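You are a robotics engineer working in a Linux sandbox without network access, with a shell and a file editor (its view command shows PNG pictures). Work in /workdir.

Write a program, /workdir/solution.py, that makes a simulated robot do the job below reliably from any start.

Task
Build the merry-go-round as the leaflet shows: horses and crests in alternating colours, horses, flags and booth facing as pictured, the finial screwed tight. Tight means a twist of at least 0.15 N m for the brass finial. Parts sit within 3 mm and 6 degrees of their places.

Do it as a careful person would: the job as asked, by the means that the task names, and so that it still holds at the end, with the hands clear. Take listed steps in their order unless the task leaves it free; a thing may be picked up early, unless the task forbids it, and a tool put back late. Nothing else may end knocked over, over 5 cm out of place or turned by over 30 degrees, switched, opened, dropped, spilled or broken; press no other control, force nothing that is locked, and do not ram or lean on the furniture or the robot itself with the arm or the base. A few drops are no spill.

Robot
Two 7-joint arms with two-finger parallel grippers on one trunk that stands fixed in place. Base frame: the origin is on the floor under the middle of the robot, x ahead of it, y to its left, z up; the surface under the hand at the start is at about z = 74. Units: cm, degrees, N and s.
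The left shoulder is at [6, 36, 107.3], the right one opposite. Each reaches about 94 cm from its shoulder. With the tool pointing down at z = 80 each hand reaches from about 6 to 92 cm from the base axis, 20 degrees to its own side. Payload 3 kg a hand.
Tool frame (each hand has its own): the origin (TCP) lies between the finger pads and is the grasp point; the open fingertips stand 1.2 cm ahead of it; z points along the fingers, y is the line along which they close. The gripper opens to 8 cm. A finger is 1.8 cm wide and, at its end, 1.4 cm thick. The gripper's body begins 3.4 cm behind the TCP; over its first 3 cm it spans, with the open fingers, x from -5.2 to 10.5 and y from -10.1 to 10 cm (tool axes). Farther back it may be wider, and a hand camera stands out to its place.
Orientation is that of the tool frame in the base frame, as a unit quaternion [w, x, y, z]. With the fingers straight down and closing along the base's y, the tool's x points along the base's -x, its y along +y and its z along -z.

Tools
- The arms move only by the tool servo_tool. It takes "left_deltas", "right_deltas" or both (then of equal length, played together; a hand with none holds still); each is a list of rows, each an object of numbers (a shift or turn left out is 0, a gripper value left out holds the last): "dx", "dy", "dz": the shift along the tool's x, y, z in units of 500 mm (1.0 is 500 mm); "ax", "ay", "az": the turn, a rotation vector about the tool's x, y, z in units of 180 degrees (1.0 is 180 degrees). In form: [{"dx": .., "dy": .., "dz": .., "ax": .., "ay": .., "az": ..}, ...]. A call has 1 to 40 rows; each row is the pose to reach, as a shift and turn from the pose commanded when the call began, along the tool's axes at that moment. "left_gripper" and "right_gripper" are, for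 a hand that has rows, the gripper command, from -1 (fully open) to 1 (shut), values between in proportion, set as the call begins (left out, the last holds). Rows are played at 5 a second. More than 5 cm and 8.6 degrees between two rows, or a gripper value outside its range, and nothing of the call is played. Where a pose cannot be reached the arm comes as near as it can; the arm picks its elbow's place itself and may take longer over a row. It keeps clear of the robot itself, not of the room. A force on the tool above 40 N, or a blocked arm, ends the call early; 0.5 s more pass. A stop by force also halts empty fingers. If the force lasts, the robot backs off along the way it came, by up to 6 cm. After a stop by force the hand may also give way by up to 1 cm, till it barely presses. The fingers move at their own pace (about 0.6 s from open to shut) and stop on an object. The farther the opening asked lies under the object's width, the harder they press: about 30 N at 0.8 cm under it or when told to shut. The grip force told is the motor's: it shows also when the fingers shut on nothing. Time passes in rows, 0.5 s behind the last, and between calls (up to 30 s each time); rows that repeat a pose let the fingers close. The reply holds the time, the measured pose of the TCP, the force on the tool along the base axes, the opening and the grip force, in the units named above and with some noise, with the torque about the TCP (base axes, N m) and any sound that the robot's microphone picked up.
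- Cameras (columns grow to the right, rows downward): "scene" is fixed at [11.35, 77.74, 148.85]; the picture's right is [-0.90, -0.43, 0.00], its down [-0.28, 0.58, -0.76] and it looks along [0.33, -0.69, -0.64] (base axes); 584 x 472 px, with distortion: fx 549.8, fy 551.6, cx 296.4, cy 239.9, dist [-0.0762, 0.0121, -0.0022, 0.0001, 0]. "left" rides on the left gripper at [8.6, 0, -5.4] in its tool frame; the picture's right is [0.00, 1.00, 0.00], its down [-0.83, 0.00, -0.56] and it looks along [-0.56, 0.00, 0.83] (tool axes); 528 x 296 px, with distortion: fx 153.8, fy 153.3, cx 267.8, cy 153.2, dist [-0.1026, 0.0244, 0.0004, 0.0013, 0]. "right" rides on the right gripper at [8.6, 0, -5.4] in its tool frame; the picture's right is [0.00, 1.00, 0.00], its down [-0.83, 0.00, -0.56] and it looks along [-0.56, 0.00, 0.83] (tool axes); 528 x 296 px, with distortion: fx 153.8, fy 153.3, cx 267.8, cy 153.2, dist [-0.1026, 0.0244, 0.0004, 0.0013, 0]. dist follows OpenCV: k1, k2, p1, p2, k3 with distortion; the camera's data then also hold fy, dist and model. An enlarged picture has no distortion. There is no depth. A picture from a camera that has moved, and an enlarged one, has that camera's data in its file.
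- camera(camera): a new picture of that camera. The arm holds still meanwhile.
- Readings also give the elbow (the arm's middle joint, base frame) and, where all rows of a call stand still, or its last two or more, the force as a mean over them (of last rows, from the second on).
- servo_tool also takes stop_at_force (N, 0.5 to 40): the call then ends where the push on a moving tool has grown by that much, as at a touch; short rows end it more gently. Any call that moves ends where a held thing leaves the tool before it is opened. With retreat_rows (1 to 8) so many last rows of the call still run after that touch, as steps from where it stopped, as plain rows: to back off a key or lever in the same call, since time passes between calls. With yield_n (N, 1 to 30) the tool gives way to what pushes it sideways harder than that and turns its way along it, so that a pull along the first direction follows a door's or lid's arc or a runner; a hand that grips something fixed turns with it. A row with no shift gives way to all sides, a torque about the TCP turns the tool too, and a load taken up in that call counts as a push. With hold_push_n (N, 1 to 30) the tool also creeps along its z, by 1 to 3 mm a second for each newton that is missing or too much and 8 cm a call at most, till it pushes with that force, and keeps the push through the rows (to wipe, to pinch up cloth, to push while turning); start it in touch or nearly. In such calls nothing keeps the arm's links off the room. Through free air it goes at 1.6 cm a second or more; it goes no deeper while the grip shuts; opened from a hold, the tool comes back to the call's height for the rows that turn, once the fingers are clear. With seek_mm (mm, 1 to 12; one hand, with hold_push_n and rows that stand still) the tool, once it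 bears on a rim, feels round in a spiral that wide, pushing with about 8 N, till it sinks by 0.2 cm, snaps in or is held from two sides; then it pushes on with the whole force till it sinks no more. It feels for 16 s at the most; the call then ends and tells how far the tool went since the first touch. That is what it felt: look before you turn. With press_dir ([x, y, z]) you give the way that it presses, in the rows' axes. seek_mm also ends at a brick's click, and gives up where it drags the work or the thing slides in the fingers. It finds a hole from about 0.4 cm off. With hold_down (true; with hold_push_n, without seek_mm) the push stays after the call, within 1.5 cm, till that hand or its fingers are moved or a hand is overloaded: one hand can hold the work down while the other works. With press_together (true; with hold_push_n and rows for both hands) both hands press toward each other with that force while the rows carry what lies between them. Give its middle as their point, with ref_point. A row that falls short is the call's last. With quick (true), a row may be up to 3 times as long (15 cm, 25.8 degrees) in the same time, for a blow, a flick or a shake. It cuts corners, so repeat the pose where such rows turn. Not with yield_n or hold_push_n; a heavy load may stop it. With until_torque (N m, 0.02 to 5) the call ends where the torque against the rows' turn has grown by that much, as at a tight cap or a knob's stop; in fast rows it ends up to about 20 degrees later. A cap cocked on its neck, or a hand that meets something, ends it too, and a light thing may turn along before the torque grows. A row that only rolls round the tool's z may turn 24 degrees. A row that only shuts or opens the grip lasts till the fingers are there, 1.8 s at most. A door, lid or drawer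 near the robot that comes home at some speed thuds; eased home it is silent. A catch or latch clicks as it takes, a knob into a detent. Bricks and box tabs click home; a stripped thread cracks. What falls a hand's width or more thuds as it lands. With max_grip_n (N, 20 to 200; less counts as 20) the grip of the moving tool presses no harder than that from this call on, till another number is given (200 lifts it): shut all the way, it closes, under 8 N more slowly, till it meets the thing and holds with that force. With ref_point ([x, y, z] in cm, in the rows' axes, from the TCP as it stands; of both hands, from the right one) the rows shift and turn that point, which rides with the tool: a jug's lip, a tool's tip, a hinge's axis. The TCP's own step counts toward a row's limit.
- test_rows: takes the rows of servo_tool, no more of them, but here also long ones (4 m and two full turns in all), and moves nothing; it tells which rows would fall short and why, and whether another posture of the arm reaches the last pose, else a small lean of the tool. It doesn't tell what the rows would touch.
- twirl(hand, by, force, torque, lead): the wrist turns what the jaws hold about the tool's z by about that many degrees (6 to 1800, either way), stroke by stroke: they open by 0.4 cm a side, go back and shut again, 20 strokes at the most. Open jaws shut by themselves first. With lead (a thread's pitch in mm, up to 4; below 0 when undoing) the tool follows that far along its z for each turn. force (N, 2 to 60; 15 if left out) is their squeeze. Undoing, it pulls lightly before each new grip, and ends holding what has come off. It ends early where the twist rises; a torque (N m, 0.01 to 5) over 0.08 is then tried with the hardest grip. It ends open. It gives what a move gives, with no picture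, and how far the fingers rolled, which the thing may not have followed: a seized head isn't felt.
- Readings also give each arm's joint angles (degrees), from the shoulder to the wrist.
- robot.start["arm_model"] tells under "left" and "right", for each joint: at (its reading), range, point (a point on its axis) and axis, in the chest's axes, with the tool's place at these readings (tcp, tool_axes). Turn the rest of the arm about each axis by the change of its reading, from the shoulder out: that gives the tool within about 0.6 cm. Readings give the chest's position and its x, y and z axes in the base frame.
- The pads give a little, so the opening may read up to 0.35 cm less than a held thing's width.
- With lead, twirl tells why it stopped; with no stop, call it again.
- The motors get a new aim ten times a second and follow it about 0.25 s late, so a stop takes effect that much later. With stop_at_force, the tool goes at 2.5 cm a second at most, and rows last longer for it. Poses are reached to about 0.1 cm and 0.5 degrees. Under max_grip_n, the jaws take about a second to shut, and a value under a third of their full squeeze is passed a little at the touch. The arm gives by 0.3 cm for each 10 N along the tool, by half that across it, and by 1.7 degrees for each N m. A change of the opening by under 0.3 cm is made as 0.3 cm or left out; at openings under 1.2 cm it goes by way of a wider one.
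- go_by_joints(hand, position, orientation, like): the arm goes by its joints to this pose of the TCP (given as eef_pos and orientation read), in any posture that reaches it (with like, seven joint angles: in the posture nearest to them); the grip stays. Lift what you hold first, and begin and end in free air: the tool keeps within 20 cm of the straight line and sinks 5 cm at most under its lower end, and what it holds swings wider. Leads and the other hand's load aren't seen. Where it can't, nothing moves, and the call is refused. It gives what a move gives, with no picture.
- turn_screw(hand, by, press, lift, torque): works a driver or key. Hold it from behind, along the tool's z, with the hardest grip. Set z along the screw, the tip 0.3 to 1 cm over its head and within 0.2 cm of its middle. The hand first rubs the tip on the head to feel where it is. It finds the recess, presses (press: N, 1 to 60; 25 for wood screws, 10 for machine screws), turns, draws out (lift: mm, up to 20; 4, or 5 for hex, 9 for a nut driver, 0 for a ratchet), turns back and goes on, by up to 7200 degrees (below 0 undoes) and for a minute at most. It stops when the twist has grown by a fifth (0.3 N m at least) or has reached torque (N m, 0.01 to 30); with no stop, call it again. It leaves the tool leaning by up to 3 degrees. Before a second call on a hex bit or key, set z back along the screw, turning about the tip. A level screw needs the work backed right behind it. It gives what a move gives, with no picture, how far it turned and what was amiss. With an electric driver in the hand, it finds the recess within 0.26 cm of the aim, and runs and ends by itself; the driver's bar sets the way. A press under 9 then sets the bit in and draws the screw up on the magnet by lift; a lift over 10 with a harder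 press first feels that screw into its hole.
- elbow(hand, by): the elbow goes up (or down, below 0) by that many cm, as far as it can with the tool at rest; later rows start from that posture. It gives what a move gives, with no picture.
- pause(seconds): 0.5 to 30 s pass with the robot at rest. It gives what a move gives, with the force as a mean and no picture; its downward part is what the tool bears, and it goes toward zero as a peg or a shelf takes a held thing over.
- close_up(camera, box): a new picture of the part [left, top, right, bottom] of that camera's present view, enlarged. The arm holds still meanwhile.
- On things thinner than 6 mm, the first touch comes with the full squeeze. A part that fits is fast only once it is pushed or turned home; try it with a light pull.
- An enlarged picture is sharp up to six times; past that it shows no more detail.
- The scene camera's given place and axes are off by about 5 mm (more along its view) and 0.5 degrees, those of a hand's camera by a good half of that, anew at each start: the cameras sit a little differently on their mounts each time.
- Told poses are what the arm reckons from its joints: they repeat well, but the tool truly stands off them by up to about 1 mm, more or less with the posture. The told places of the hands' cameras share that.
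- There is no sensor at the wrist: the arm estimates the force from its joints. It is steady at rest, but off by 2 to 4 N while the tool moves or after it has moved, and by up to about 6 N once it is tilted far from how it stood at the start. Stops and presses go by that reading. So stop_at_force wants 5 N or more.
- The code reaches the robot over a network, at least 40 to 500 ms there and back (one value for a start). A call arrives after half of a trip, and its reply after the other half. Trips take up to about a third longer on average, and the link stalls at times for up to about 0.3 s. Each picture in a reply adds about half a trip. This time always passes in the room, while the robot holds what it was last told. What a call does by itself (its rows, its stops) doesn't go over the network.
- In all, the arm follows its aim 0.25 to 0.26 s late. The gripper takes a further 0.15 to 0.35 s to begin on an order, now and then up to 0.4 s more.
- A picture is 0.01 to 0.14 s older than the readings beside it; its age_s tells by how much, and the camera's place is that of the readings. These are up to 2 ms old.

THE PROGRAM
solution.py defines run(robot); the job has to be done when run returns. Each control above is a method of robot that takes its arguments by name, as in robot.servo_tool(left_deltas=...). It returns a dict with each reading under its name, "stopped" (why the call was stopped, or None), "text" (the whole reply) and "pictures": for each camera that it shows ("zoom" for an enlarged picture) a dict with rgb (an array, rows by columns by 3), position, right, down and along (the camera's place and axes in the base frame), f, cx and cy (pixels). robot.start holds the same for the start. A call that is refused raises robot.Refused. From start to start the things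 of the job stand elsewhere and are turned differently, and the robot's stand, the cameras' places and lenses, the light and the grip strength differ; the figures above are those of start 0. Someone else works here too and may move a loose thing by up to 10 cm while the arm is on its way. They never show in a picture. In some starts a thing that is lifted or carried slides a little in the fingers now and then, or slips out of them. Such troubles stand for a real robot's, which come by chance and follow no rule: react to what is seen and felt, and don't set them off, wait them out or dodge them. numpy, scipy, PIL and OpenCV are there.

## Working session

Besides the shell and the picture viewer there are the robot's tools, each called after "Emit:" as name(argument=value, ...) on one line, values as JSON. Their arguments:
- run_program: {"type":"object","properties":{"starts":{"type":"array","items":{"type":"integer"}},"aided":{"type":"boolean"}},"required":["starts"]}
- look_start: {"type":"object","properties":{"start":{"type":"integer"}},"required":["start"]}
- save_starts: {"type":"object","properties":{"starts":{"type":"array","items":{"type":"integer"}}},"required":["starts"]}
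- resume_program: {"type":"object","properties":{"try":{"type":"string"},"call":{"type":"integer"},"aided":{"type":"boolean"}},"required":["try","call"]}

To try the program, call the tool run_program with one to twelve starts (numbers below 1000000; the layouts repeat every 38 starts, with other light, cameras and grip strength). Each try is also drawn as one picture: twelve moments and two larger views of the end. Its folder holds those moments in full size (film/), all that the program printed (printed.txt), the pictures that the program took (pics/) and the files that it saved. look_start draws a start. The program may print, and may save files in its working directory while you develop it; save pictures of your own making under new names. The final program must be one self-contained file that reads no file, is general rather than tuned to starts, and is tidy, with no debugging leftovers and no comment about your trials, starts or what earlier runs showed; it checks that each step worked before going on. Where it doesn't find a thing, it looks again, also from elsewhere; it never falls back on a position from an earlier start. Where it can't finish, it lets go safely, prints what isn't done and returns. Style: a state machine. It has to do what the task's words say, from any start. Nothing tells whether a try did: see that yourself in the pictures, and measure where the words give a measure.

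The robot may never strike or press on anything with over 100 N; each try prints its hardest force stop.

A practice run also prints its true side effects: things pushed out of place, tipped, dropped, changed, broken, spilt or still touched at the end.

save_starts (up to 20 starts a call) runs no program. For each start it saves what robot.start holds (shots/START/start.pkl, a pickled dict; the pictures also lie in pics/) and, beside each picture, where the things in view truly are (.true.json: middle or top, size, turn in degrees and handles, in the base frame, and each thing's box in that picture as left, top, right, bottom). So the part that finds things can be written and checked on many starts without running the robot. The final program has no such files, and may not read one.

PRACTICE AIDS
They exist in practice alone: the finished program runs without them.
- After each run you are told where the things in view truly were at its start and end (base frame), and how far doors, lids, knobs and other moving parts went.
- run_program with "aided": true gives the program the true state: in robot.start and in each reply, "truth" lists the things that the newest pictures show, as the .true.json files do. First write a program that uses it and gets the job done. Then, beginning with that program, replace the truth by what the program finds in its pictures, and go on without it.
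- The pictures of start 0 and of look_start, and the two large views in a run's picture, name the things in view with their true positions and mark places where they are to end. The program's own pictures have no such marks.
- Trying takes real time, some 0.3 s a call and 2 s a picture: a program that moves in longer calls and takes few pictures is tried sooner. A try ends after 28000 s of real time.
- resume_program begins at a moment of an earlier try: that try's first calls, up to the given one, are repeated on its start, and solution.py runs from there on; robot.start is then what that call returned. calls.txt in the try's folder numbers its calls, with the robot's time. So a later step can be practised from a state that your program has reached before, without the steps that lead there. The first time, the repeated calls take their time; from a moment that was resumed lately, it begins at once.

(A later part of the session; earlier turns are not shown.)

View /workdir/pics/a.png

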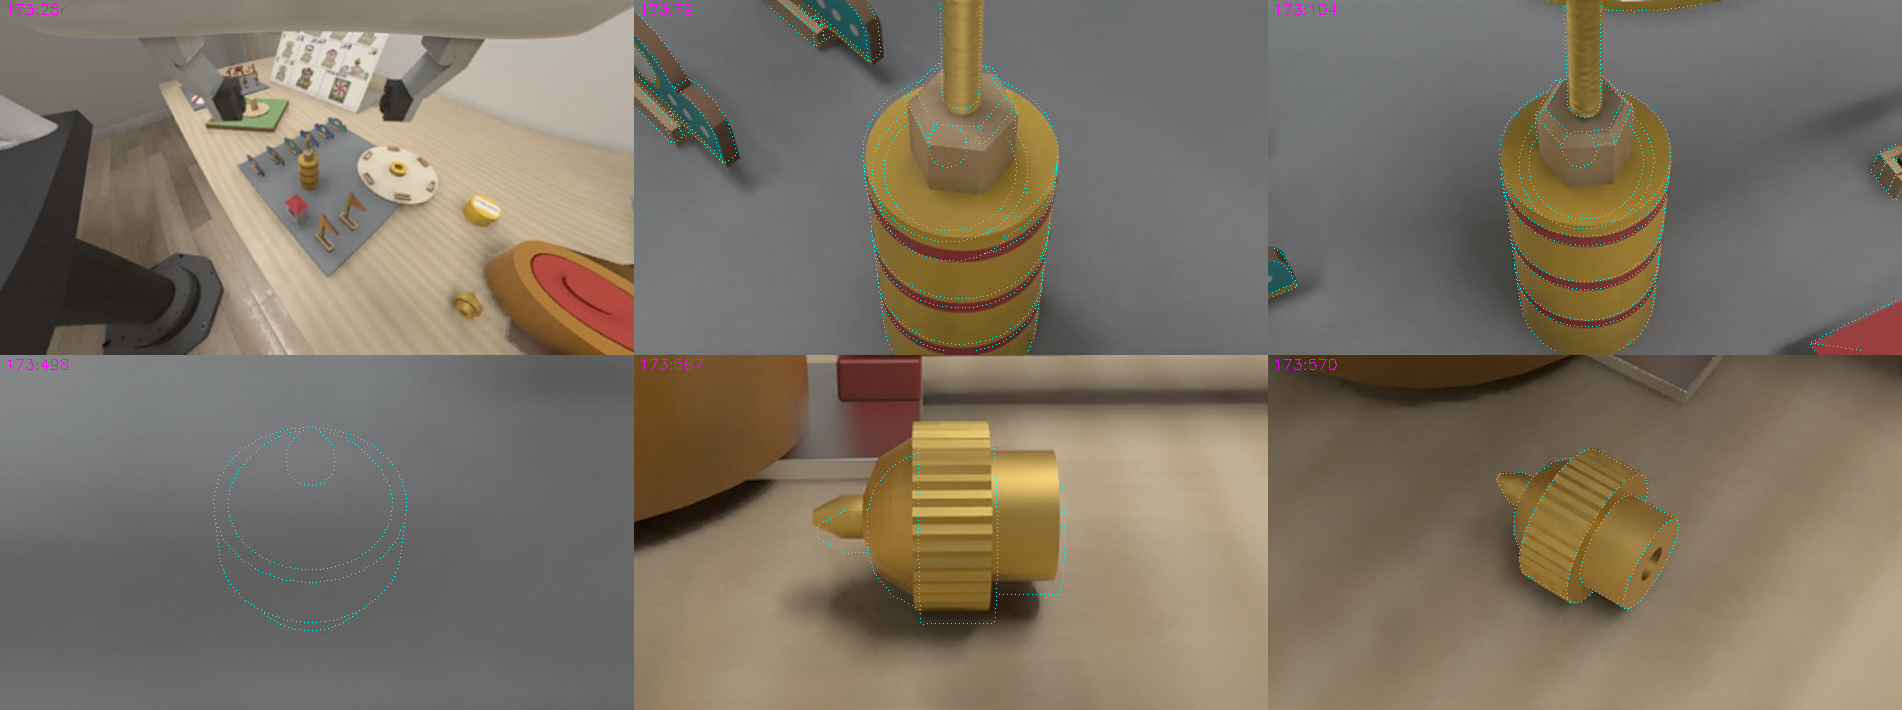

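```bash
cd /workdir; sed -n 141,330p src/40_world.py; L=runs/038_start173/log.txt; sed -n 57,90p $L | grep -v '^  #' | cut -c1-150
```

```text
        places = (grid(axis, axis) + centre[:2]).reshape(len(axis), len(axis), 2)
        places = np.dstack([places, self.level(places)])
        paints = sorted(set(shape.paints) & {PAINT[name] for name in kind.marks})
        masks = {paint: [self.fresh_pixels(view, paint) for view in views] for paint in paints}

        @lru_cache(None)
        def layer(paint, height):
            points = places + (0, 0, height * step)
            total, weight = 0.0, 0.5 * len(views)
            for view, mask in zip(views, masks[paint]):
                pixels = view.project(points).astype(np.float32)
                seen = cv2.remap(mask, pixels, None, cv2.INTER_NEAREST) * view.scale(centre)
                total += seen * view.feature(view.level(centre, 0.7 * step), pixels, 2 + paint)
                weight += seen
            return total / weight

        def share(paint, points):
            cells = np.rint(points / step).astype(int) + (rim, rim, 0)
            return np.mean([layer(paint, z)[x:x + 2 * half + 1, y:y + 2 * half + 1] for x, y, z in cells], axis=0)

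        def score(pose):
            marks = [carry(turn(z=yaw) @ pose, shape.dabs) for yaw in range(0, 360, 15)]
            inside = np.max([np.mean([np.log(share(paint, points[shape.paints == paint]) + 0.1) for paint in paints], 0)
                             for points in marks], axis=0)
            around = np.c_[ring(1.2 * shape.radius + 1, 12), np.full(12, carry(pose, shape.middle)[2])]
            return (np.exp(inside) - 0.1) * (1 - min((share(paint, around) for paint in paints), key=np.mean))

        scores = np.array([score(raised(rest, lift)) for lift in lifts])
        peaks = (scores >= maximum_filter(scores, (3, 9, 9))) & (scores > 0.08)
        middles = np.array([places[rim:-rim, rim:-rim] + (0, 0, lift) for lift in lifts])
        return [shift(*place) @ rest for place in middles[peaks][np.argsort(-scores[peaks])]]

    def settle(self, kind, poses, views, askew, without=()):
        """The best fit of a thing near any of some poses, turned any way round; askew, it needn't rest on the ground."""
        shape = kind.shape
        sightings = self.sightings(shape, poses[0], views, without)
        if not sightings:
            return Fit()
        slack = max(shape.radius / 10, 0.35)
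        spread = np.array([slack, slack, 0.2, 2.0, 2.0, 8]) / np.repeat([1, max(shape.radius / 8, 1)], 3)
        spread += askew * np.array([0.1, 0.1, 0.3, 8, 8, 0])
        steps = RANDOM.normal(size=(1500 if askew else 300, 6)) * spread * (1, 1, askew, askew, askew, 1)
        trials = []
        for pose in poses:
            for yaw in np.arange(0, 360 if tilt_of(pose) > 15 else kind.period, 2.5 * spread[5]):
                problem = posing(sightings, kind.spun(pose, yaw), spread)
                values, score = problem.best_step(np.zeros(6), steps, slack / 2 * (1 + askew))
                trials.append((score, problem.poses_for(values)[0]))
        trials.sort(key=lambda trial: -trial[0])
        spread *= 0.5, 0.5, 1, 1, 1, 0.5
        found = best(fit(sightings, pose, spread, tries=1 + 2 * askew) for _, pose in trials[:2 + len(poses)])
        if found.edges < 0.35:
            return found
        poses = [kind.spun(found.pose, 180), *kind.mistakable(found.pose)]
        return best([found, *(fit(sightings, pose, spread, tries=1) for pose in poses)])

    def resettle(self, thing, views, least_edges):
        """Tells whether a part is seen near its place in some other pose, at rest or tumbled, and keeps that pose."""
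        kind, middle = thing.kind, thing.middle
        rests = [shift(*middle[:2], self.level(middle)) @ rest for rest in kind.rests()]
        for askew, poses in ((False, rests), (True, [shift(*middle) @ pose for pose in kind.tumbles()])):
            found = self.settle(kind, poses, views, askew, [thing])
            if found.is_fair and found.edges > least_edges and not self.is_taken(kind, found.pose, thing):
                thing.pose = self.laid_flat(kind, found.pose)
                return True
        return False

    def is_taken(self, kind, pose, but=None):
        """Whether a known part is where a thing would be."""
        middle = carry(pose, kind.shape.middle)
        return any(norm(thing.middle - middle) < 1.2 or np.linalg.norm(thing.skin - middle, axis=1).min() < 0.3
                   for thing in self.things if thing.kind.grips and thing is not but)

    def gather(self, kinds, count, views, centre, reach, askew=False):
        """Adds so many things of one form from round a centre, as far as they are seen.

        A thing that has fallen may be askew: it may lie on others or lean on them.
        """
        added, doubtful = [], []
        lifts = np.arange(0.4, 16, 1.2) if askew else [0.0]

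        def add(kind, found):
            if len(added) < count and not self.is_taken(kind, found.pose):
                added.append(self.add(self.recognise(kind, found.pose, views), self.laid_flat(kind, found.pose)))

        for rest, kind in product(kinds[0].rests(), kinds):
            tried, misses, peaks = [], 0, None
            while len(added) < count and misses < 5:
                peaks = peaks or iter(self.paint_peaks(kind, rest, views, centre, reach, lifts))
                pose = next((pose for pose in peaks if not self.is_taken(kind, pose)
                             and not any(near(pose, other, 0.7, 1) for other in tried)), None)
                if pose is None:
                    break
                tried.append(pose)
                found = self.settle(kind, [pose], views, askew)
                if found.is_sure and not self.is_taken(kind, found.pose):
                    add(kind, found)
                    peaks = None
                else:
                    misses += 0.5 if found.is_fair else 1
                    doubtful += [(kind, found)] * bool(found.is_fair)
        for kind, found in sorted(doubtful, key=lambda guess: -guess[1].merit):
            add(kind, found)
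        for thing in added:
            is_on_mat = abs(thing.pose[2, 3] - self.table - MAT_HEIGHT) < 0.4
            if thing.kind.holder and is_on_mat and tilt_of(thing.pose) < 10 and not self.holder_of(thing):
                self.add(thing.kind.holder, standing(*thing.pose[:3, 3], yaw_of(thing.pose)))
        self.clutter = self.clutter[self.is_unexplained(self.clutter)]
        return added

    def lacks(self, kind):
        """How many things of a kind's form have not been found."""
        count = sum(count for kit in KIT.values() for kinds, count in kit if kind in kinds)
        return max(count - len(self.all_of(*family_of(kind))), 0)

    def take_stock(self, kind, views, centre):
        """Renews the poses and paints of the loose parts of a kind's form round a centre; forgets those not seen."""
        for thing in self.all_of(*family_of(kind)):
            if thing.carrier is None and norm((thing.middle - centre)[:2]) < 15:
                if self.locate(thing, views, ROUGH, thing.kind.mistakable(thing.pose)).edges > 0.58:
                    thing.kind = self.recognise(thing.kind, thing.pose, views, [thing])
                else:
                    self.things.remove(thing)

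    def find_again(self, thing, views):
        """Looks for a thing that has been pushed aside with all that rides on it."""
        starts = (shift(x, y) @ thing.pose for x, y in sorted(grid((0, -7, 7), (0, -7, 7)), key=norm))
        fits = (self.locate(thing, views, (3, 3, 0.1, 0.3, 0.3, 10), [pose], keep=False, tries=3) for pose in starts)
        found = next((found for found in fits if found.edges > 0.55), None)
        if found:
            thing.pose = found.pose
        return found is not None

    def holder_of(self, thing):
        return next((holder for holder in self.all_of(thing.kind.holder)
                     if norm(holder.pose[:3, 3] - thing.pose[:3, 3]) < 1), None)

    def is_unexplained(self, places):
        """Which places are well away from all known things."""
        known = np.concatenate([np.zeros((1, 2)), *(thing.skin[:, :2] for thing in self.things)])
        return cKDTree(known).query(places[:, :2])[0] > 2

    def find_clutter(self, views, centre, reach):
        """Takes for an obstacle what stands beside the mats and is brightly coloured in every view."""
        axis, heights = np.arange(-reach, reach + 0.1, 1.5), np.arange(1, 17, 1.5)
        places = grid(axis, axis) + centre[:2]
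        places = places[self.is_unexplained(places)]
        points = np.array([np.c_[places, np.full(len(places), self.table + z)] for z in heights])
        framed = np.array([view.frames(points) for view in views])
        plain = np.array([sum(view.feature(1, view.project(points), 2 + PAINT[name]) for name in ("wood", "grey"))
                          for view in views])
        solid = (framed.sum(0) >= 3) & ((framed * plain).max(0) < 0.6)
        self.clutter = np.concatenate([self.clutter, points[np.logical_and.accumulate(solid)]])


def find_cast(views, plinth):
    """By how much a camera's hues are off, from the plinth's paints."""
    offsets, usual = [], np.array([samples[0] for samples in PAINTS.values()])
    for view in views:
        sight = Sight(PLINTH.shape, plinth.pose, view, np.zeros((0, 3, 3)))
        columns, rows = np.rint(view.project(sight.dabs)).astype(int).T
        offsets.extend(hues(view.rgb[rows, columns]) - usual[sight.paints])
    return np.median(offsets, axis=0)


def find_mount(world, plinth, views, pad_view):
    """Fits where a camera sits on its hand, together with the plinth's pose. Changes the views."""
    if len(world.sightings(PLINTH.shape, plinth.pose, views)) < max(len(views), 2):
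        return MOUNT, Fit()
    pads = [(pad_shape(pad_view.gap), pad_view, np.zeros((0, 3, 3)))]
    seen = fit(pads, pad_view.tool, (0.3, 0.3, 0.3, 0.1, 0.1, 0.1), tries=4).pose
    mount = inv(seen) @ pad_view.camera
    for view in (*views, pad_view):
        view.mount = mount
    sightings = world.sightings(PLINTH.shape, plinth.pose, views, [plinth])
    start = fit(sightings, plinth.pose, (0.5, 0.5, 0.4, 0.1, 0.1, 1.5)).pose

    def poses_for(values):
        poses = [start @ twist(values[:6])] * len(views) + [pad_view.tool]
        return [view.camera @ inv(twist(values[6:])) @ inv(view.camera) @ pose
                for view, pose in zip((*views, pad_view), poses)]

    spread = (0.3, 0.3, 0.3, 0.05, 0.05, 1, 0.15, 0.15, 0.15, 0.4, 0.4, 0.4)
    found = Problem(sightings + pads, poses_for, spread).adjust(np.zeros(12), (6, 4, 2.5, 2))
    found.pose = start @ twist(found.values[:6])
    return mount @ twist(found.values[6:]), found
  gather finial 0/1 10s
PLAN call 58 real 289
SEARCH call 58 real 289
  gather finial 0/1 11s
  gather finial 1/1 22s
       finial [ 57.68 -33.51  81.54] yaw -174 tilt 12 
    fit finial      v[79, 82] s0.60 e 0.27 p 0.88 n  302 BAD d [ 0.08  0.28  0.02 -0.07 -0.5  -3.53]   0.3s
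  gather finial 0/1 12s
  gather finial 1/1 23s
       finial [ 57.79 -32.87  81.48] yaw 11 tilt 20 
    fit finial      v[101, 104] s0.60 e 0.18 p 0.90 n  281 BAD d [-0.03 -0.    0.01  0.04  0.12 -1.07]   0.3s
PLAN call 104 real 439
APPROACH call 104 real 448 plinth left REST at [62.56 -0.32 76.95] yaws -48 0 leans 0 0 cost 0.85 None
    fit plinth      v[110] s0.60 e 0.87 p 0.98 n  690 d [-0.07  0.1  -0.1   0.21  0.19 -0.06]   0.1s
GRASP call 110 real 455
    fit plinth      v[112] s0.20 e 0.80 p 0.98 n  928 d [ 0.04  0.    0.02 -0.03  0.    0.01]   0.1s
```

```bash
cd /workdir/dev; (python sim.py 038_start15 038_start17 > /tmp/s1.txt 2>&1 &); python sim.py 038_start16 031_start74 030_start36 > /tmp/s2.txt 2>&1; sleep 45; cat /tmp/s1.txt /tmp/s2.txt | cut -c1-330
```

```text
038154 [71.  4.] 27s REST0 crest r y-91>-91 l0>0 c3.0 1s; REST0 crest r y-1>-1 l25>25 c4.5 2s; REST0 finial r y27>-90 l30>30 c4.3 5s
038156 [65. -9.] 27s REST10 finial r y77>0 l49>30 c6.6 3s; REST0 booth r y80>-90 l30>30 c5.8 10s
038157 [53.  2.] 51s REST10 finial r y-74>60 l45>35 c5.9 4s; REST88 booth r@59 y103>60 l2>2 c1.4 18s; REST0 booth r@-93 y-30>60 l33>55 c8.1 9s
038172 [74.  6.] 15s 
038173 [63. -0.] 14s unseen finial
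038174 [60.  4.] 19s crest r@-7 y-86>-150 l44>45 c8.1 1s; REST90 finial r@-7 y62>-30 l15>25 c5.8 2s; REST10 finial r y-30>60 l30>50 c6.2 4s
038175 [57.  7.] 30s REST0 crest r y-0>-0 l0>0 c2.2 1s; REST90 finial r@59 y-125>-120 l0>0 c1.0 4s; REST10 finial r@-93 y-30>60 l30>50 c5.7 11s
038160 [ 68. -11.] 24s REST0 booth r y104>60 l48>40 c8.9 9s
038161 [59.  5.] 17s 
038162 [72. -5.] 34s REST10 finial r y39>0 l45>35 c5.2 3s; REST0 booth r@65 y-19>120 l33>55 c9.1 15s
038166 [50. -8.] 24s REST0 finial r y33>60 l50>40 c5.6 3s; REST0 flag r@-7 y91>-89 l30>30 c7.8 1s; REST0 flag r@-7 y-0>1 l40>40 c4.1 1s
038168 [64. -3.] 25s REST0 booth r@59 y-7>-90 l33>55 c9.0 10s
03174 [71.  9.] 46s REST90 finial r y-25>0 l15>25 c3.9 4s; REST0 crest r y-90>-90 l45>45 c4.1 3s; REST0 crest r y90>90 l0>0 c2.6 2s; REST0 crest r y0>0 l25>25 c4.5 0s; REST90 finial r y90>60 l0>0 c-0.2 3s; REST10 finial r y150>0 l45>35 c5.4 3s; REST0 booth r y154>90 l47>40 c8.3 14s
03036 [71. 10.] 43s REST0 finial r y-22>-30 l0>0 c1.4 6s; REST0 crest r y-90>-90 l45>45 c4.1 3s; REST0 crest r y90>90 l0>0 c2.6 2s; REST0 crest r y0>0 l25>25 c4.5 0s; REST0 booth r y154>90 l47>40 c8.0 14s
```

```bash
cd /workdir; cat src/*.py dev/tail.py > solution.py; echo "{'limit':4500}" > dev/cfg.txt; rm -rf dev/src_041; cp -r src dev/src_041; df -h /workdir | tail -1; du -sh runs
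```

```text
/dev/vda        252G   15G   67G  19% /
14G	runs
```

Emit:
run_program(starts=[203,205,207,216,217,218,219,220,221,222,223,224])

```text
start 203: the program ran to its end; ended at 1682 s after 883 calls; force stops 0; side effects: none; picture: runs/041_start203/film.png
truly, at the start (base frame, cm): fairground plinth middle [60.1, 7.2, 76.9], turned 11.0 degrees; round platform middle [72.2, 44.5, 75.8], turned -69.0 degrees; carousel horse middle [52.9, 48.6, 78.6], turned -97.0 degrees; carousel horse middle [46.8, 42.4, 78.6], turned -97.0 degrees; carousel horse middle [67.3, 27.6, 78.6], turned -97.0 degrees; carousel horse middle [47.7, 49.3, 78.6], turned -97.0 degrees; carousel horse middle [62.7, 28.2, 78.6], turned -97.0 degrees; carousel horse middle [58.2, 28.8, 78.6], turned -97.0 degrees; centre column middle [49.7, -22.8, 80.3], turned -102.0 degrees; upper deck middle [64.4, -28.2, 75.5], turned -90.0 degrees; painted crest middle [47.5, -13.2, 76.3], turned -90.0 degrees; painted crest middle [52.1, -13.2, 76.3], turned -90.0 degrees; painted crest middle [61.3, -13.2, 76.3], turned -90.0 degrees; painted crest middle [56.7, -13.2, 76.3], turned -90.0 degrees; painted crest middle [65.9, -13.2, 76.3], turned -90.0 degrees; painted crest middle [70.5, -13.2, 76.3], turned -90.0 degrees
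truly, at the end (base frame, cm): fairground plinth middle [58.1, 7.5, 76.9], turned -90.0 degrees; round platform middle [59.8, 7.4, 77.3], turned -90.0 degrees; carousel horse middle [62.4, 12.1, 80.7], turned 150.0 degrees; carousel horse middle [57.2, 2.7, 80.7], turned -30.0 degrees; carousel horse middle [62.6, 2.8, 80.7], turned 30.0 degrees; carousel horse middle [57.0, 12.0, 80.7], turned -149.0 degrees; carousel horse middle [54.4, 7.4, 80.7], turned -90.0 degrees; carousel horse middle [65.2, 7.6, 80.7], turned 90.0 degrees; centre column middle [59.8, 7.4, 84.0], turned -90.0 degrees; upper deck middle [59.8, 7.5, 85.6], turned -91.0 degrees; painted crest middle [53.0, 7.6, 86.9], turned -91.0 degrees; painted crest middle [56.3, 1.7, 86.9], turned 149.0 degrees; painted crest middle [63.1, 1.5, 86.9], turned -151.0 degrees; painted crest middle [66.6, 7.3, 86.9], turned -91.0 degrees; painted crest middle [63.2, 13.3, 86.9], turned 149.0 degrees; painted crest middle [56.5, 13.4, 86.9], turned -151.0 degrees
The merry-go-round is built and its finial is tight.
seated 20 attempts 31111111111116114111 pinches 01000000000010000000 calls 883 real 1635 cpu 168 MB 306

start 205: the program ran to its end; ended at 1822 s after 896 calls; force stops 0; side effects: mg booth on the floor; picture: runs/041_start205/film.png
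truly, at the start (base frame, cm): fairground plinth middle [58.1, 0.3, 76.9], turned 103.0 degrees; round platform middle [71.1, 37.0, 75.8], turned 140.0 degrees; carousel horse middle [52.7, 40.2, 78.6], turned -90.0 degrees; carousel horse middle [47.4, 33.2, 78.6], turned -90.0 degrees; carousel horse middle [69.6, 21.2, 78.6], turned -90.0 degrees; carousel horse middle [47.5, 40.2, 78.6], turned -90.0 degrees; carousel horse middle [65.0, 21.2, 78.6], turned -90.0 degrees; carousel horse middle [60.4, 21.2, 78.6], turned -90.0 degrees; centre column middle [53.6, -33.9, 80.3], turned 92.0 degrees; upper deck middle [67.1, -35.0, 75.5], turned 9.0 degrees; painted crest middle [46.9, -22.9, 76.3], turned -86.0 degrees; painted crest middle [51.5, -22.6, 76.3], turned -86.0 degrees; painted crest middle [60.7, -21.9, 76.3], turned -86.0 degrees; painted crest middle [56.1, -22.2, 76.3], turned -86.0 degrees; painted crest middle [65.3, -21.5, 76.3], turned -86.0 degrees; painted crest middle [69.8, -21.2, 76.3], turned -86.0 degrees
truly, at the end (base frame, cm): fairground plinth middle [58.1, 0.3, 76.9], turned -90.0 degrees; round platform middle [59.7, 0.3, 77.3], turned 150.0 degrees; carousel horse middle [57.1, -4.4, 80.7], turned -30.0 degrees; carousel horse middle [62.5, -4.3, 80.7], turned 30.0 degrees; carousel horse middle [57.0, 4.9, 80.7], turned -150.0 degrees; carousel horse middle [54.4, 0.2, 80.7], turned -90.0 degrees; centre column middle [59.8, 0.3, 84.0], turned 90.0 degrees; upper deck middle [59.8, 0.3, 85.6], turned 30.0 degrees; painted crest middle [53.0, 0.3, 86.9], turned -90.0 degrees; painted crest middle [56.3, -5.6, 86.9], turned 150.0 degrees; painted crest middle [63.1, -5.6, 86.9], turned -150.0 degrees; painted crest middle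 [66.5, 0.2, 86.9], turned -90.0 degrees; painted crest middle [63.2, 6.2, 86.9], turned 150.0 degrees; painted crest middle [56.4, 6.2, 86.9], turned -150.0 degrees; striped roof middle [59.7, 0.3, 87.0], turned -91.0 degrees; pennant flag middle [53.9, -42.9, 78.3], turned -86.0 degrees
Not done: booth, flag, flag
seated 17 attempts 211111111111121141000 pinches 00000000000000000000 calls 896 real 1859 cpu 392 MB 305

start 207: the program ran to its end; ended at 1282 s after 735 calls; force stops 0; side effects: none; picture: runs/041_start207/film.png
truly, at the start (base frame, cm): fairground plinth middle [56.4, 8.3, 76.9], turned -137.0 degrees; round platform middle [67.5, 48.4, 75.8], turned 30.0 degrees; carousel horse middle [51.4, 50.3, 78.6], turned -97.0 degrees; carousel horse middle [45.4, 43.9, 78.6], turned -97.0 degrees; carousel horse middle [66.0, 29.4, 78.6], turned -97.0 degrees; carousel horse middle [46.2, 50.9, 78.6], turned -97.0 degrees; carousel horse middle [61.5, 30.0, 78.6], turned -97.0 degrees; carousel horse middle [56.9, 30.5, 78.6], turned -97.0 degrees; centre column middle [57.0, -20.0, 80.3], turned 71.0 degrees; upper deck middle [71.3, -29.3, 75.5], turned -1.0 degrees; painted crest middle [44.9, -12.5, 76.3], turned -86.0 degrees; painted crest middle [49.5, -12.2, 76.3], turned -86.0 degrees; painted crest middle [58.6, -11.6, 76.3], turned -86.0 degrees; painted crest middle [54.1, -11.9, 76.3], turned -86.0 degrees; painted crest middle [63.2, -11.2, 76.3], turned -86.0 degrees; painted crest middle [67.8, -10.9, 76.3], turned -86.0 degrees
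truly, at the end (base frame, cm): fairground plinth middle [56.3, 8.3, 76.9], turned -91.0 degrees; round platform middle [58.0, 8.3, 77.3], turned 28.0 degrees; carousel horse middle [60.8, 12.9, 80.7], turned 148.0 degrees; carousel horse middle [63.4, 8.2, 80.7], turned 88.0 degrees; carousel horse middle [60.6, 3.6, 80.7], turned 29.0 degrees; carousel horse middle [55.4, 13.0, 80.7], turned -152.0 degrees; carousel horse middle [52.6, 8.4, 80.7], turned -92.0 degrees; carousel horse middle [55.2, 3.7, 80.7], turned -31.0 degrees; centre column middle [58.0, 8.3, 84.0], turned 89.0 degrees; upper deck middle [57.9, 8.3, 85.6], turned 28.0 degrees; painted crest middle [51.2, 8.5, 86.9], turned -92.0 degrees; painted crest middle [54.4, 2.5, 86.9], turned 148.0 degrees; painted crest middle [61.2, 2.3, 86.9], turned -152.0 degrees; painted crest middle [64.8, 8.1, 86.9], turned -92.0 degrees; painted crest middle [61.5, 14.1, 86.9], turned -32.0 degrees; painted crest middle [54.7, 14.3, 86.9], turned 28.0 degrees
The merry-go-round is built and its finial is tight.
seated 20 attempts 21111111111111112111 pinches 00000000010100000000 calls 735 real 1353 cpu 142 MB 301

start 216: the program ran to its end; ended at 1259 s after 723 calls; force stops 0; side effects: none; picture: runs/041_start216/film.png
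truly, at the start (base frame, cm): fairground plinth middle [53.2, 3.0, 76.9], turned 159.0 degrees; round platform middle [61.2, 44.0, 75.8], turned 131.0 degrees; carousel horse middle [45.3, 42.1, 78.6], turned -93.0 degrees; carousel horse middle [39.8, 35.4, 78.6], turned -93.0 degrees; carousel horse middle [61.4, 22.4, 78.6], turned -93.0 degrees; carousel horse middle [40.1, 42.4, 78.6], turned -93.0 degrees; carousel horse middle [56.8, 22.6, 78.6], turned -93.0 degrees; carousel horse middle [52.2, 22.8, 78.6], turned -93.0 degrees; centre column middle [46.3, -28.4, 80.3], turned 0.0 degrees; upper deck middle [67.0, -35.0, 75.5], turned -82.0 degrees; painted crest middle [42.1, -19.5, 76.3], turned -90.0 degrees; painted crest middle [46.7, -19.5, 76.3], turned -90.0 degrees; painted crest middle [55.9, -19.6, 76.3], turned -90.0 degrees; painted crest middle [51.3, -19.6, 76.3], turned -90.0 degrees; painted crest middle [60.5, -19.6, 76.3], turned -90.0 degrees; painted crest middle [65.1, -19.7, 76.3], turned -90.0 degrees
truly, at the end (base frame, cm): fairground plinth middle [53.2, 2.9, 76.9], turned -90.0 degrees; round platform middle [54.9, 2.9, 77.3], turned 150.0 degrees; carousel horse middle [57.6, 7.6, 80.7], turned 150.0 degrees; carousel horse middle [52.3, -1.8, 80.7], turned -30.0 degrees; carousel horse middle [57.7, -1.7, 80.7], turned 30.0 degrees; carousel horse middle [52.1, 7.5, 80.7], turned -150.0 degrees; carousel horse middle [49.5, 2.8, 80.7], turned -90.0 degrees; carousel horse middle [60.4, 3.0, 80.7], turned 90.0 degrees; centre column middle [54.9, 2.9, 84.0], turned 30.0 degrees; upper deck middle [54.9, 2.9, 85.6], turned -92.0 degrees; painted crest middle [48.1, 3.1, 86.9], turned -91.0 degrees; painted crest middle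 [51.4, -2.9, 86.9], turned 148.0 degrees; painted crest middle [58.2, -3.0, 86.9], turned -152.0 degrees; painted crest middle [61.7, 2.7, 86.9], turned -91.0 degrees; painted crest middle [58.4, 8.7, 86.9], turned 148.0 degrees; painted crest middle [51.6, 8.9, 86.9], turned -152.0 degrees
The merry-go-round is built and its finial is tight.
seated 20 attempts 21111111111111112111 pinches 00000000000011000000 calls 723 real 1374 cpu 158 MB 303

start 217: the program ran to its end; ended at 1431 s after 689 calls; force stops 0; side effects: none; picture: runs/041_start217/film.png
truly, at the start (base frame, cm): fairground plinth middle [62.7, 13.7, 76.9], turned -99.0 degrees; round platform middle [74.5, 56.0, 75.8], turned -51.0 degrees; carousel horse middle [56.8, 54.1, 78.6], turned -94.0 degrees; carousel horse middle [51.1, 47.5, 78.6], turned -94.0 degrees; carousel horse middle [72.4, 33.9, 78.6], turned -94.0 degrees; carousel horse middle [51.6, 54.4, 78.6], turned -94.0 degrees; carousel horse middle [67.8, 34.2, 78.6], turned -94.0 degrees; carousel horse middle [63.2, 34.6, 78.6], turned -94.0 degrees; centre column middle [53.3, -12.6, 80.3], turned -97.0 degrees; upper deck middle [72.4, -23.7, 75.5], turned 31.0 degrees; painted crest middle [52.3, -3.8, 76.3], turned -97.0 degrees; painted crest middle [56.9, -4.4, 76.3], turned -97.0 degrees; painted crest middle [66.0, -5.5, 76.3], turned -97.0 degrees; painted crest middle [61.5, -5.0, 76.3], turned -97.0 degrees; painted crest middle [70.6, -6.1, 76.3], turned -97.0 degrees; painted crest middle [75.2, -6.6, 76.3], turned -97.0 degrees
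truly, at the end (base frame, cm): fairground plinth middle [56.6, 9.7, 76.9], turned -91.0 degrees; round platform middle [58.3, 9.7, 77.3], turned -30.0 degrees; carousel horse middle [61.0, 14.4, 80.7], turned 150.0 degrees; carousel horse middle [55.7, 5.0, 80.7], turned -31.0 degrees; carousel horse middle [61.0, 5.0, 80.7], turned 30.0 degrees; carousel horse middle [55.6, 14.3, 80.7], turned -150.0 degrees; carousel horse middle [52.9, 9.6, 80.7], turned -90.0 degrees; carousel horse middle [63.7, 9.7, 80.7], turned 90.0 degrees; centre column middle [58.3, 9.7, 84.0], turned -90.0 degrees; upper deck middle [58.3, 9.7, 85.6], turned 29.0 degrees; painted crest middle [51.5, 9.8, 86.9], turned -91.0 degrees; painted crest middle [65.1, 9.6, 86.9], turned -91.0 degrees; painted crest middle [61.6, 3.8, 86.9], turned -151.0 degrees; painted crest middle [54.8, 3.8, 86.9], turned 149.0 degrees; painted crest middle [61.8, 15.5, 86.9], turned 149.0 degrees; painted crest middle [55.0, 15.6, 86.9], turned -151.0 degrees
The merry-go-round is built and its finial is tight.
seated 20 attempts 21111111111111113111 pinches 00000000000000000000 calls 689 real 1473 cpu 143 MB 305

start 218: the program ran to its end; ended at 1448 s after 737 calls; force stops 0; side effects: none; picture: runs/041_start218/film.png
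truly, at the start (base frame, cm): fairground plinth middle [50.8, 9.8, 76.9], turned 0.0 degrees; round platform middle [58.2, 53.0, 75.8], turned -166.0 degrees; carousel horse middle [43.2, 51.0, 78.6], turned -91.0 degrees; carousel horse middle [37.8, 44.1, 78.6], turned -91.0 degrees; carousel horse middle [59.7, 31.6, 78.6], turned -91.0 degrees; carousel horse middle [38.0, 51.1, 78.6], turned -91.0 degrees; carousel horse middle [55.1, 31.7, 78.6], turned -91.0 degrees; carousel horse middle [50.5, 31.8, 78.6], turned -91.0 degrees; centre column middle [39.5, -16.8, 80.3], turned -90.0 degrees; upper deck middle [63.1, -26.0, 75.5], turned -171.0 degrees; painted crest middle [37.5, -8.2, 76.3], turned -90.0 degrees; painted crest middle [42.1, -8.2, 76.3], turned -90.0 degrees; painted crest middle [51.3, -8.2, 76.3], turned -90.0 degrees; painted crest middle [46.7, -8.2, 76.3], turned -90.0 degrees; painted crest middle [55.9, -8.2, 76.3], turned -90.0 degrees; painted crest middle [60.5, -8.2, 76.3], turned -90.0 degrees
truly, at the end (base frame, cm): fairground plinth middle [50.8, 9.8, 76.9], turned -90.0 degrees; round platform middle [52.5, 9.8, 77.3], turned -149.0 degrees; carousel horse middle [55.4, 5.2, 80.7], turned 31.0 degrees; carousel horse middle [50.1, 5.0, 80.7], turned -28.0 degrees; carousel horse middle [55.0, 14.6, 80.7], turned 151.0 degrees; carousel horse middle [49.6, 14.3, 80.7], turned -149.0 degrees; carousel horse middle [47.2, 9.6, 80.7], turned -89.0 degrees; carousel horse middle [58.0, 10.0, 80.7], turned 91.0 degrees; centre column middle [52.5, 9.8, 84.0], turned -89.0 degrees; upper deck middle [52.5, 9.8, 85.6], turned -148.0 degrees; painted crest middle [45.7, 9.5, 86.9], turned -88.0 degrees; painted crest middle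 [49.4, 3.8, 86.9], turned 152.0 degrees; painted crest middle [55.7, 15.8, 86.9], turned 152.0 degrees; painted crest middle [59.3, 10.1, 86.9], turned -88.0 degrees; painted crest middle [56.1, 4.1, 86.9], turned -148.0 degrees; painted crest middle [48.9, 15.5, 86.9], turned -148.0 degrees
The merry-go-round is built and its finial is tight.
seated 20 attempts 21111112111111111322 pinches 00000000000000000000 calls 737 real 1499 cpu 158 MB 303

start 219: the program ran to its end; ended at 1343 s after 709 calls; force stops 0; side effects: none; picture: runs/041_start219/film.png
truly, at the start (base frame, cm): fairground plinth middle [60.4, 3.2, 76.9], turned 111.0 degrees; round platform middle [63.1, 42.7, 75.8], turned -86.0 degrees; carousel horse middle [51.2, 46.6, 78.6], turned -86.0 degrees; carousel horse middle [46.5, 39.3, 78.6], turned -86.0 degrees; carousel horse middle [69.4, 28.7, 78.6], turned -86.0 degrees; carousel horse middle [46.0, 46.3, 78.6], turned -86.0 degrees; carousel horse middle [64.8, 28.4, 78.6], turned -86.0 degrees; carousel horse middle [60.2, 28.1, 78.6], turned -86.0 degrees; centre column middle [49.4, -23.6, 80.3], turned -88.0 degrees; upper deck middle [73.6, -33.2, 75.5], turned 95.0 degrees; painted crest middle [47.1, -15.1, 76.3], turned -88.0 degrees; painted crest middle [51.7, -14.9, 76.3], turned -88.0 degrees; painted crest middle [60.9, -14.5, 76.3], turned -88.0 degrees; painted crest middle [56.3, -14.7, 76.3], turned -88.0 degrees; painted crest middle [65.4, -14.3, 76.3], turned -88.0 degrees; painted crest middle [70.0, -14.1, 76.3], turned -88.0 degrees
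truly, at the end (base frame, cm): fairground plinth middle [60.5, 3.2, 76.9], turned -90.0 degrees; round platform middle [62.2, 3.2, 77.3], turned -89.0 degrees; carousel horse middle [64.7, 8.0, 80.7], turned 151.0 degrees; carousel horse middle [59.7, -1.6, 80.7], turned -29.0 degrees; carousel horse middle [65.1, -1.3, 80.7], turned 31.0 degrees; carousel horse middle [59.3, 7.8, 80.7], turned -149.0 degrees; carousel horse middle [56.8, 3.0, 80.7], turned -89.0 degrees; carousel horse middle [67.6, 3.4, 80.7], turned 91.0 degrees; centre column middle [62.2, 3.2, 84.0], turned -91.0 degrees; upper deck middle [62.2, 3.2, 85.6], turned 89.0 degrees; painted crest middle [55.4, 3.4, 86.9], turned -91.0 degrees; painted crest middle [58.7, -2.6, 86.9], turned 149.0 degrees; painted crest middle [65.5, -2.7, 86.9], turned -151.0 degrees; painted crest middle [69.0, 3.1, 86.9], turned -91.0 degrees; painted crest middle [65.7, 9.0, 86.9], turned 149.0 degrees; painted crest middle [58.9, 9.1, 86.9], turned 29.0 degrees
The merry-go-round is built and its finial is tight.
seated 20 attempts 21111111111111112111 pinches 00000000000110000000 calls 709 real 1358 cpu 139 MB 295

start 220: the program ran to its end; ended at 1346 s after 697 calls; force stops 0; side effects: none; picture: runs/041_start220/film.png
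truly, at the start (base frame, cm): fairground plinth middle [66.1, 8.9, 76.9], turned 83.0 degrees; round platform middle [83.0, 47.7, 75.8], turned 79.0 degrees; carousel horse middle [62.5, 49.5, 78.6], turned -91.0 degrees; carousel horse middle [57.2, 42.6, 78.6], turned -91.0 degrees; carousel horse middle [79.1, 30.1, 78.6], turned -91.0 degrees; carousel horse middle [57.3, 49.6, 78.6], turned -91.0 degrees; carousel horse middle [74.5, 30.2, 78.6], turned -91.0 degrees; carousel horse middle [69.9, 30.3, 78.6], turned -91.0 degrees; centre column middle [57.5, -19.6, 80.3], turned -91.0 degrees; upper deck middle [71.6, -28.0, 75.5], turned -1.0 degrees; painted crest middle [55.6, -11.0, 76.3], turned -91.0 degrees; painted crest middle [60.2, -11.0, 76.3], turned -91.0 degrees; painted crest middle [69.4, -11.1, 76.3], turned -91.0 degrees; painted crest middle [64.8, -11.1, 76.3], turned -91.0 degrees; painted crest middle [74.0, -11.2, 76.3], turned -91.0 degrees; painted crest middle [78.6, -11.3, 76.3], turned -91.0 degrees
truly, at the end (base frame, cm): fairground plinth middle [62.2, 2.9, 76.9], turned -90.0 degrees; round platform middle [63.9, 2.8, 77.3], turned 91.0 degrees; carousel horse middle [66.4, 7.6, 80.7], turned 151.0 degrees; carousel horse middle [61.4, -1.9, 80.7], turned -29.0 degrees; carousel horse middle [66.8, -1.7, 80.7], turned 30.0 degrees; carousel horse middle [61.1, 7.4, 80.7], turned -149.0 degrees; carousel horse middle [58.5, 2.7, 80.7], turned -89.0 degrees; carousel horse middle [69.3, 3.0, 80.7], turned 91.0 degrees; centre column middle [63.9, 2.9, 84.0], turned -90.0 degrees; upper deck middle [63.9, 2.9, 85.6], turned -30.0 degrees; painted crest middle [57.1, 3.0, 86.9], turned -90.0 degrees; painted crest middle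 [60.4, -3.0, 86.9], turned 150.0 degrees; painted crest middle [67.3, -3.0, 86.9], turned -151.0 degrees; painted crest middle [70.7, 2.9, 86.9], turned -90.0 degrees; painted crest middle [67.3, 8.8, 86.9], turned 150.0 degrees; painted crest middle [60.5, 8.8, 86.9], turned -151.0 degrees
The merry-go-round is built and its finial is tight.
seated 20 attempts 21111111111111112211 pinches 00000000000000000000 calls 697 real 1407 cpu 158 MB 307

start 221: the program ran to its end; ended at 1517 s after 789 calls; force stops 0; side effects: none; picture: runs/041_start221/film.png
truly, at the start (base frame, cm): fairground plinth middle [61.0, 0.8, 76.9], turned -97.0 degrees; round platform middle [60.6, 42.0, 75.8], turned 27.0 degrees; carousel horse middle [49.9, 38.0, 78.6], turned -80.0 degrees; carousel horse middle [46.0, 30.3, 78.6], turned -80.0 degrees; carousel horse middle [69.9, 22.2, 78.6], turned -80.0 degrees; carousel horse middle [44.8, 37.2, 78.6], turned -80.0 degrees; carousel horse middle [65.4, 21.5, 78.6], turned -80.0 degrees; carousel horse middle [60.9, 20.7, 78.6], turned -80.0 degrees; centre column middle [49.7, -24.7, 80.3], turned -89.0 degrees; upper deck middle [69.1, -33.2, 75.5], turned 175.0 degrees; painted crest middle [47.5, -16.1, 76.3], turned -89.0 degrees; painted crest middle [52.1, -16.0, 76.3], turned -89.0 degrees; painted crest middle [61.3, -15.9, 76.3], turned -89.0 degrees; painted crest middle [56.7, -15.9, 76.3], turned -89.0 degrees; painted crest middle [65.9, -15.8, 76.3], turned -89.0 degrees; painted crest middle [70.5, -15.7, 76.3], turned -89.0 degrees
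truly, at the end (base frame, cm): fairground plinth middle [61.0, 0.9, 76.9], turned -97.0 degrees; round platform middle [62.7, 0.6, 77.3], turned 23.0 degrees; carousel horse middle [57.3, 1.3, 80.7], turned -97.0 degrees; carousel horse middle [59.5, -3.7, 80.7], turned -37.0 degrees; carousel horse middle [65.9, 4.9, 80.7], turned 143.0 degrees; carousel horse middle [60.5, 5.5, 80.7], turned -157.0 degrees; carousel horse middle [64.8, -4.3, 80.7], turned 23.0 degrees; carousel horse middle [68.0, 0.0, 80.7], turned 82.0 degrees; centre column middle [62.7, 0.6, 84.0], turned -97.0 degrees; upper deck middle [62.7, 0.6, 85.6], turned -157.0 degrees; painted crest middle [55.9, 1.5, 86.9], turned -97.0 degrees; painted crest middle [58.6, -4.8, 86.9], turned 143.0 degrees; painted crest middle [65.4, -5.6, 86.9], turned -157.0 degrees; painted crest middle [69.4, -0.2, 86.9], turned -97.0 degrees; painted crest middle [66.8, 6.1, 86.9], turned 143.0 degrees; painted crest middle [60.0, 6.9, 86.9], turned -157.0 degrees
The merry-go-round is built and its finial is tight.
seated 20 attempts 11111211111111111411 pinches 00000000000100000000 calls 789 real 1613 cpu 241 MB 305

start 222: the program ran to its end; ended at 1639 s after 820 calls; force stops 0; side effects: none; picture: runs/041_start222/film.png
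truly, at the start (base frame, cm): fairground plinth middle [52.9, -10.6, 76.9], turned -11.0 degrees; round platform middle [63.7, 35.4, 75.8], turned 150.0 degrees; carousel horse middle [48.3, 32.3, 78.6], turned -90.0 degrees; carousel horse middle [43.1, 25.3, 78.6], turned -90.0 degrees; carousel horse middle [65.2, 13.2, 78.6], turned -90.0 degrees; carousel horse middle [43.1, 32.3, 78.6], turned -90.0 degrees; carousel horse middle [60.6, 13.2, 78.6], turned -90.0 degrees; carousel horse middle [56.0, 13.2, 78.6], turned -90.0 degrees; centre column middle [43.6, -38.1, 80.3], turned -95.0 degrees; upper deck middle [61.1, -45.9, 75.5], turned -2.0 degrees; painted crest middle [42.3, -29.4, 76.3], turned -95.0 degrees; painted crest middle [46.9, -29.8, 76.3], turned -95.0 degrees; painted crest middle [56.1, -30.6, 76.3], turned -95.0 degrees; painted crest middle [51.5, -30.2, 76.3], turned -95.0 degrees; painted crest middle [60.7, -31.0, 76.3], turned -95.0 degrees; painted crest middle [65.2, -31.4, 76.3], turned -95.0 degrees
truly, at the end (base frame, cm): fairground plinth middle [53.1, -10.6, 76.9], turned -91.0 degrees; round platform middle [54.8, -10.6, 77.3], turned 149.0 degrees; carousel horse middle [57.4, -6.0, 80.7], turned 149.0 degrees; carousel horse middle [60.2, -10.6, 80.7], turned 89.0 degrees; carousel horse middle [57.5, -15.3, 80.7], turned 29.0 degrees; carousel horse middle [52.1, -6.0, 80.7], turned -151.0 degrees; carousel horse middle [49.4, -10.7, 80.7], turned -91.0 degrees; carousel horse middle [52.1, -15.3, 80.7], turned -31.0 degrees; centre column middle [54.7, -10.6, 84.0], turned -91.0 degrees; upper deck middle [54.7, -10.6, 85.6], turned 28.0 degrees; painted crest middle [48.0, -10.4, 86.9], turned -92.0 degrees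; painted crest middle [51.2, -16.4, 86.9], turned 148.0 degrees; painted crest middle [58.0, -16.6, 86.9], turned -152.0 degrees; painted crest middle [61.6, -10.8, 86.9], turned -92.0 degrees; painted crest middle [58.3, -4.9, 86.9], turned 148.0 degrees; painted crest middle [51.5, -4.6, 86.9], turned -152.0 degrees
The merry-go-round is built and its finial is tight.
seated 20 attempts 21111111111111113211 pinches 00000000010200100000 calls 820 real 1619 cpu 176 MB 293

start 223: the program ran to its end; ended at 1491 s after 692 calls; force stops 0; side effects: none; picture: runs/041_start223/film.png
truly, at the start (base frame, cm): fairground plinth middle [50.8, 5.1, 76.9], turned -84.0 degrees; round platform middle [62.1, 47.1, 75.8], turned -13.0 degrees; carousel horse middle [48.2, 47.4, 78.6], turned -90.0 degrees; carousel horse middle [43.0, 40.4, 78.6], turned -90.0 degrees; carousel horse middle [65.2, 28.4, 78.6], turned -90.0 degrees; carousel horse middle [43.0, 47.4, 78.6], turned -90.0 degrees; carousel horse middle [60.6, 28.4, 78.6], turned -90.0 degrees; carousel horse middle [56.0, 28.4, 78.6], turned -90.0 degrees; centre column middle [42.8, -26.1, 80.3], turned -81.0 degrees; upper deck middle [65.5, -30.2, 75.5], turned -117.0 degrees; painted crest middle [39.5, -17.9, 76.3], turned -81.0 degrees; painted crest middle [44.0, -17.2, 76.3], turned -81.0 degrees; painted crest middle [53.1, -15.7, 76.3], turned -81.0 degrees; painted crest middle [48.6, -16.5, 76.3], turned -81.0 degrees; painted crest middle [57.6, -15.0, 76.3], turned -81.0 degrees; painted crest middle [62.2, -14.3, 76.3], turned -81.0 degrees
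truly, at the end (base frame, cm): fairground plinth middle [50.9, 5.0, 76.9], turned -84.0 degrees; round platform middle [52.5, 5.2, 77.3], turned -24.0 degrees; carousel horse middle [54.7, 10.2, 80.7], turned 156.0 degrees; carousel horse middle [50.4, 0.3, 80.7], turned -24.0 degrees; carousel horse middle [55.7, 0.9, 80.7], turned 36.0 degrees; carousel horse middle [49.3, 9.6, 80.7], turned -144.0 degrees; carousel horse middle [47.2, 4.6, 80.7], turned -84.0 degrees; carousel horse middle [57.9, 5.8, 80.7], turned 96.0 degrees; centre column middle [52.5, 5.2, 84.0], turned -24.0 degrees; upper deck middle [52.5, 5.2, 85.6], turned -144.0 degrees; painted crest middle [45.8, 4.6, 86.9], turned -84.0 degrees; painted crest middle [49.7, -1.0, 86.9], turned 156.0 degrees; painted crest middle [56.5, -0.3, 86.9], turned -144.0 degrees; painted crest middle [59.3, 5.9, 86.9], turned 96.0 degrees; painted crest middle [55.3, 11.4, 86.9], turned -25.0 degrees; painted crest middle [48.5, 10.7, 86.9], turned 36.0 degrees
The merry-go-round is built and its finial is tight.
seated 20 attempts 11111111111111112111 pinches 00000000000001000000 calls 692 real 1479 cpu 156 MB 303

start 224: the program ran to its end; ended at 1473 s after 698 calls; force stops 0; side effects: none; picture: runs/041_start224/film.png
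truly, at the start (base frame, cm): fairground plinth middle [51.3, -0.6, 76.9], turned -2.0 degrees; round platform middle [68.8, 39.2, 75.8], turned 22.0 degrees; carousel horse middle [48.8, 41.5, 78.6], turned -93.0 degrees; carousel horse middle [43.3, 34.7, 78.6], turned -93.0 degrees; carousel horse middle [64.9, 21.7, 78.6], turned -93.0 degrees; carousel horse middle [43.6, 41.7, 78.6], turned -93.0 degrees; carousel horse middle [60.3, 21.9, 78.6], turned -93.0 degrees; carousel horse middle [55.7, 22.1, 78.6], turned -93.0 degrees; centre column middle [41.2, -32.5, 80.3], turned -179.0 degrees; upper deck middle [66.6, -36.4, 75.5], turned -103.0 degrees; painted crest middle [39.9, -23.3, 76.3], turned -82.0 degrees; painted crest middle [44.4, -22.7, 76.3], turned -82.0 degrees; painted crest middle [53.6, -21.5, 76.3], turned -82.0 degrees; painted crest middle [49.0, -22.1, 76.3], turned -82.0 degrees; painted crest middle [58.1, -20.9, 76.3], turned -82.0 degrees; painted crest middle [62.7, -20.3, 76.3], turned -82.0 degrees
truly, at the end (base frame, cm): fairground plinth middle [51.3, -0.6, 76.9], turned -91.0 degrees; round platform middle [53.0, -0.6, 77.3], turned 30.0 degrees; carousel horse middle [55.6, 4.1, 80.7], turned 150.0 degrees; carousel horse middle [50.3, -5.3, 80.7], turned -30.0 degrees; carousel horse middle [55.7, -5.3, 80.7], turned 30.0 degrees; carousel horse middle [50.2, 4.0, 80.7], turned -150.0 degrees; carousel horse middle [47.6, -0.6, 80.7], turned -90.0 degrees; carousel horse middle [58.3, -0.6, 80.7], turned 90.0 degrees; centre column middle [52.9, -0.6, 84.0], turned 149.0 degrees; upper deck middle [52.9, -0.6, 85.6], turned -91.0 degrees; painted crest middle [46.1, -0.4, 86.9], turned -91.0 degrees; painted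 crest middle [49.5, -6.4, 86.9], turned 149.0 degrees; painted crest middle [56.2, -6.5, 86.9], turned -151.0 degrees; painted crest middle [59.7, -0.7, 86.9], turned 89.0 degrees; painted crest middle [56.4, 5.3, 86.9], turned -31.0 degrees; painted crest middle [49.6, 5.4, 86.9], turned 29.0 degrees
The merry-go-round is built and its finial is tight.
seated 20 attempts 21111111111111113111 pinches 00000000000000000000 calls 698 real 1475 cpu 138 MB 306
```

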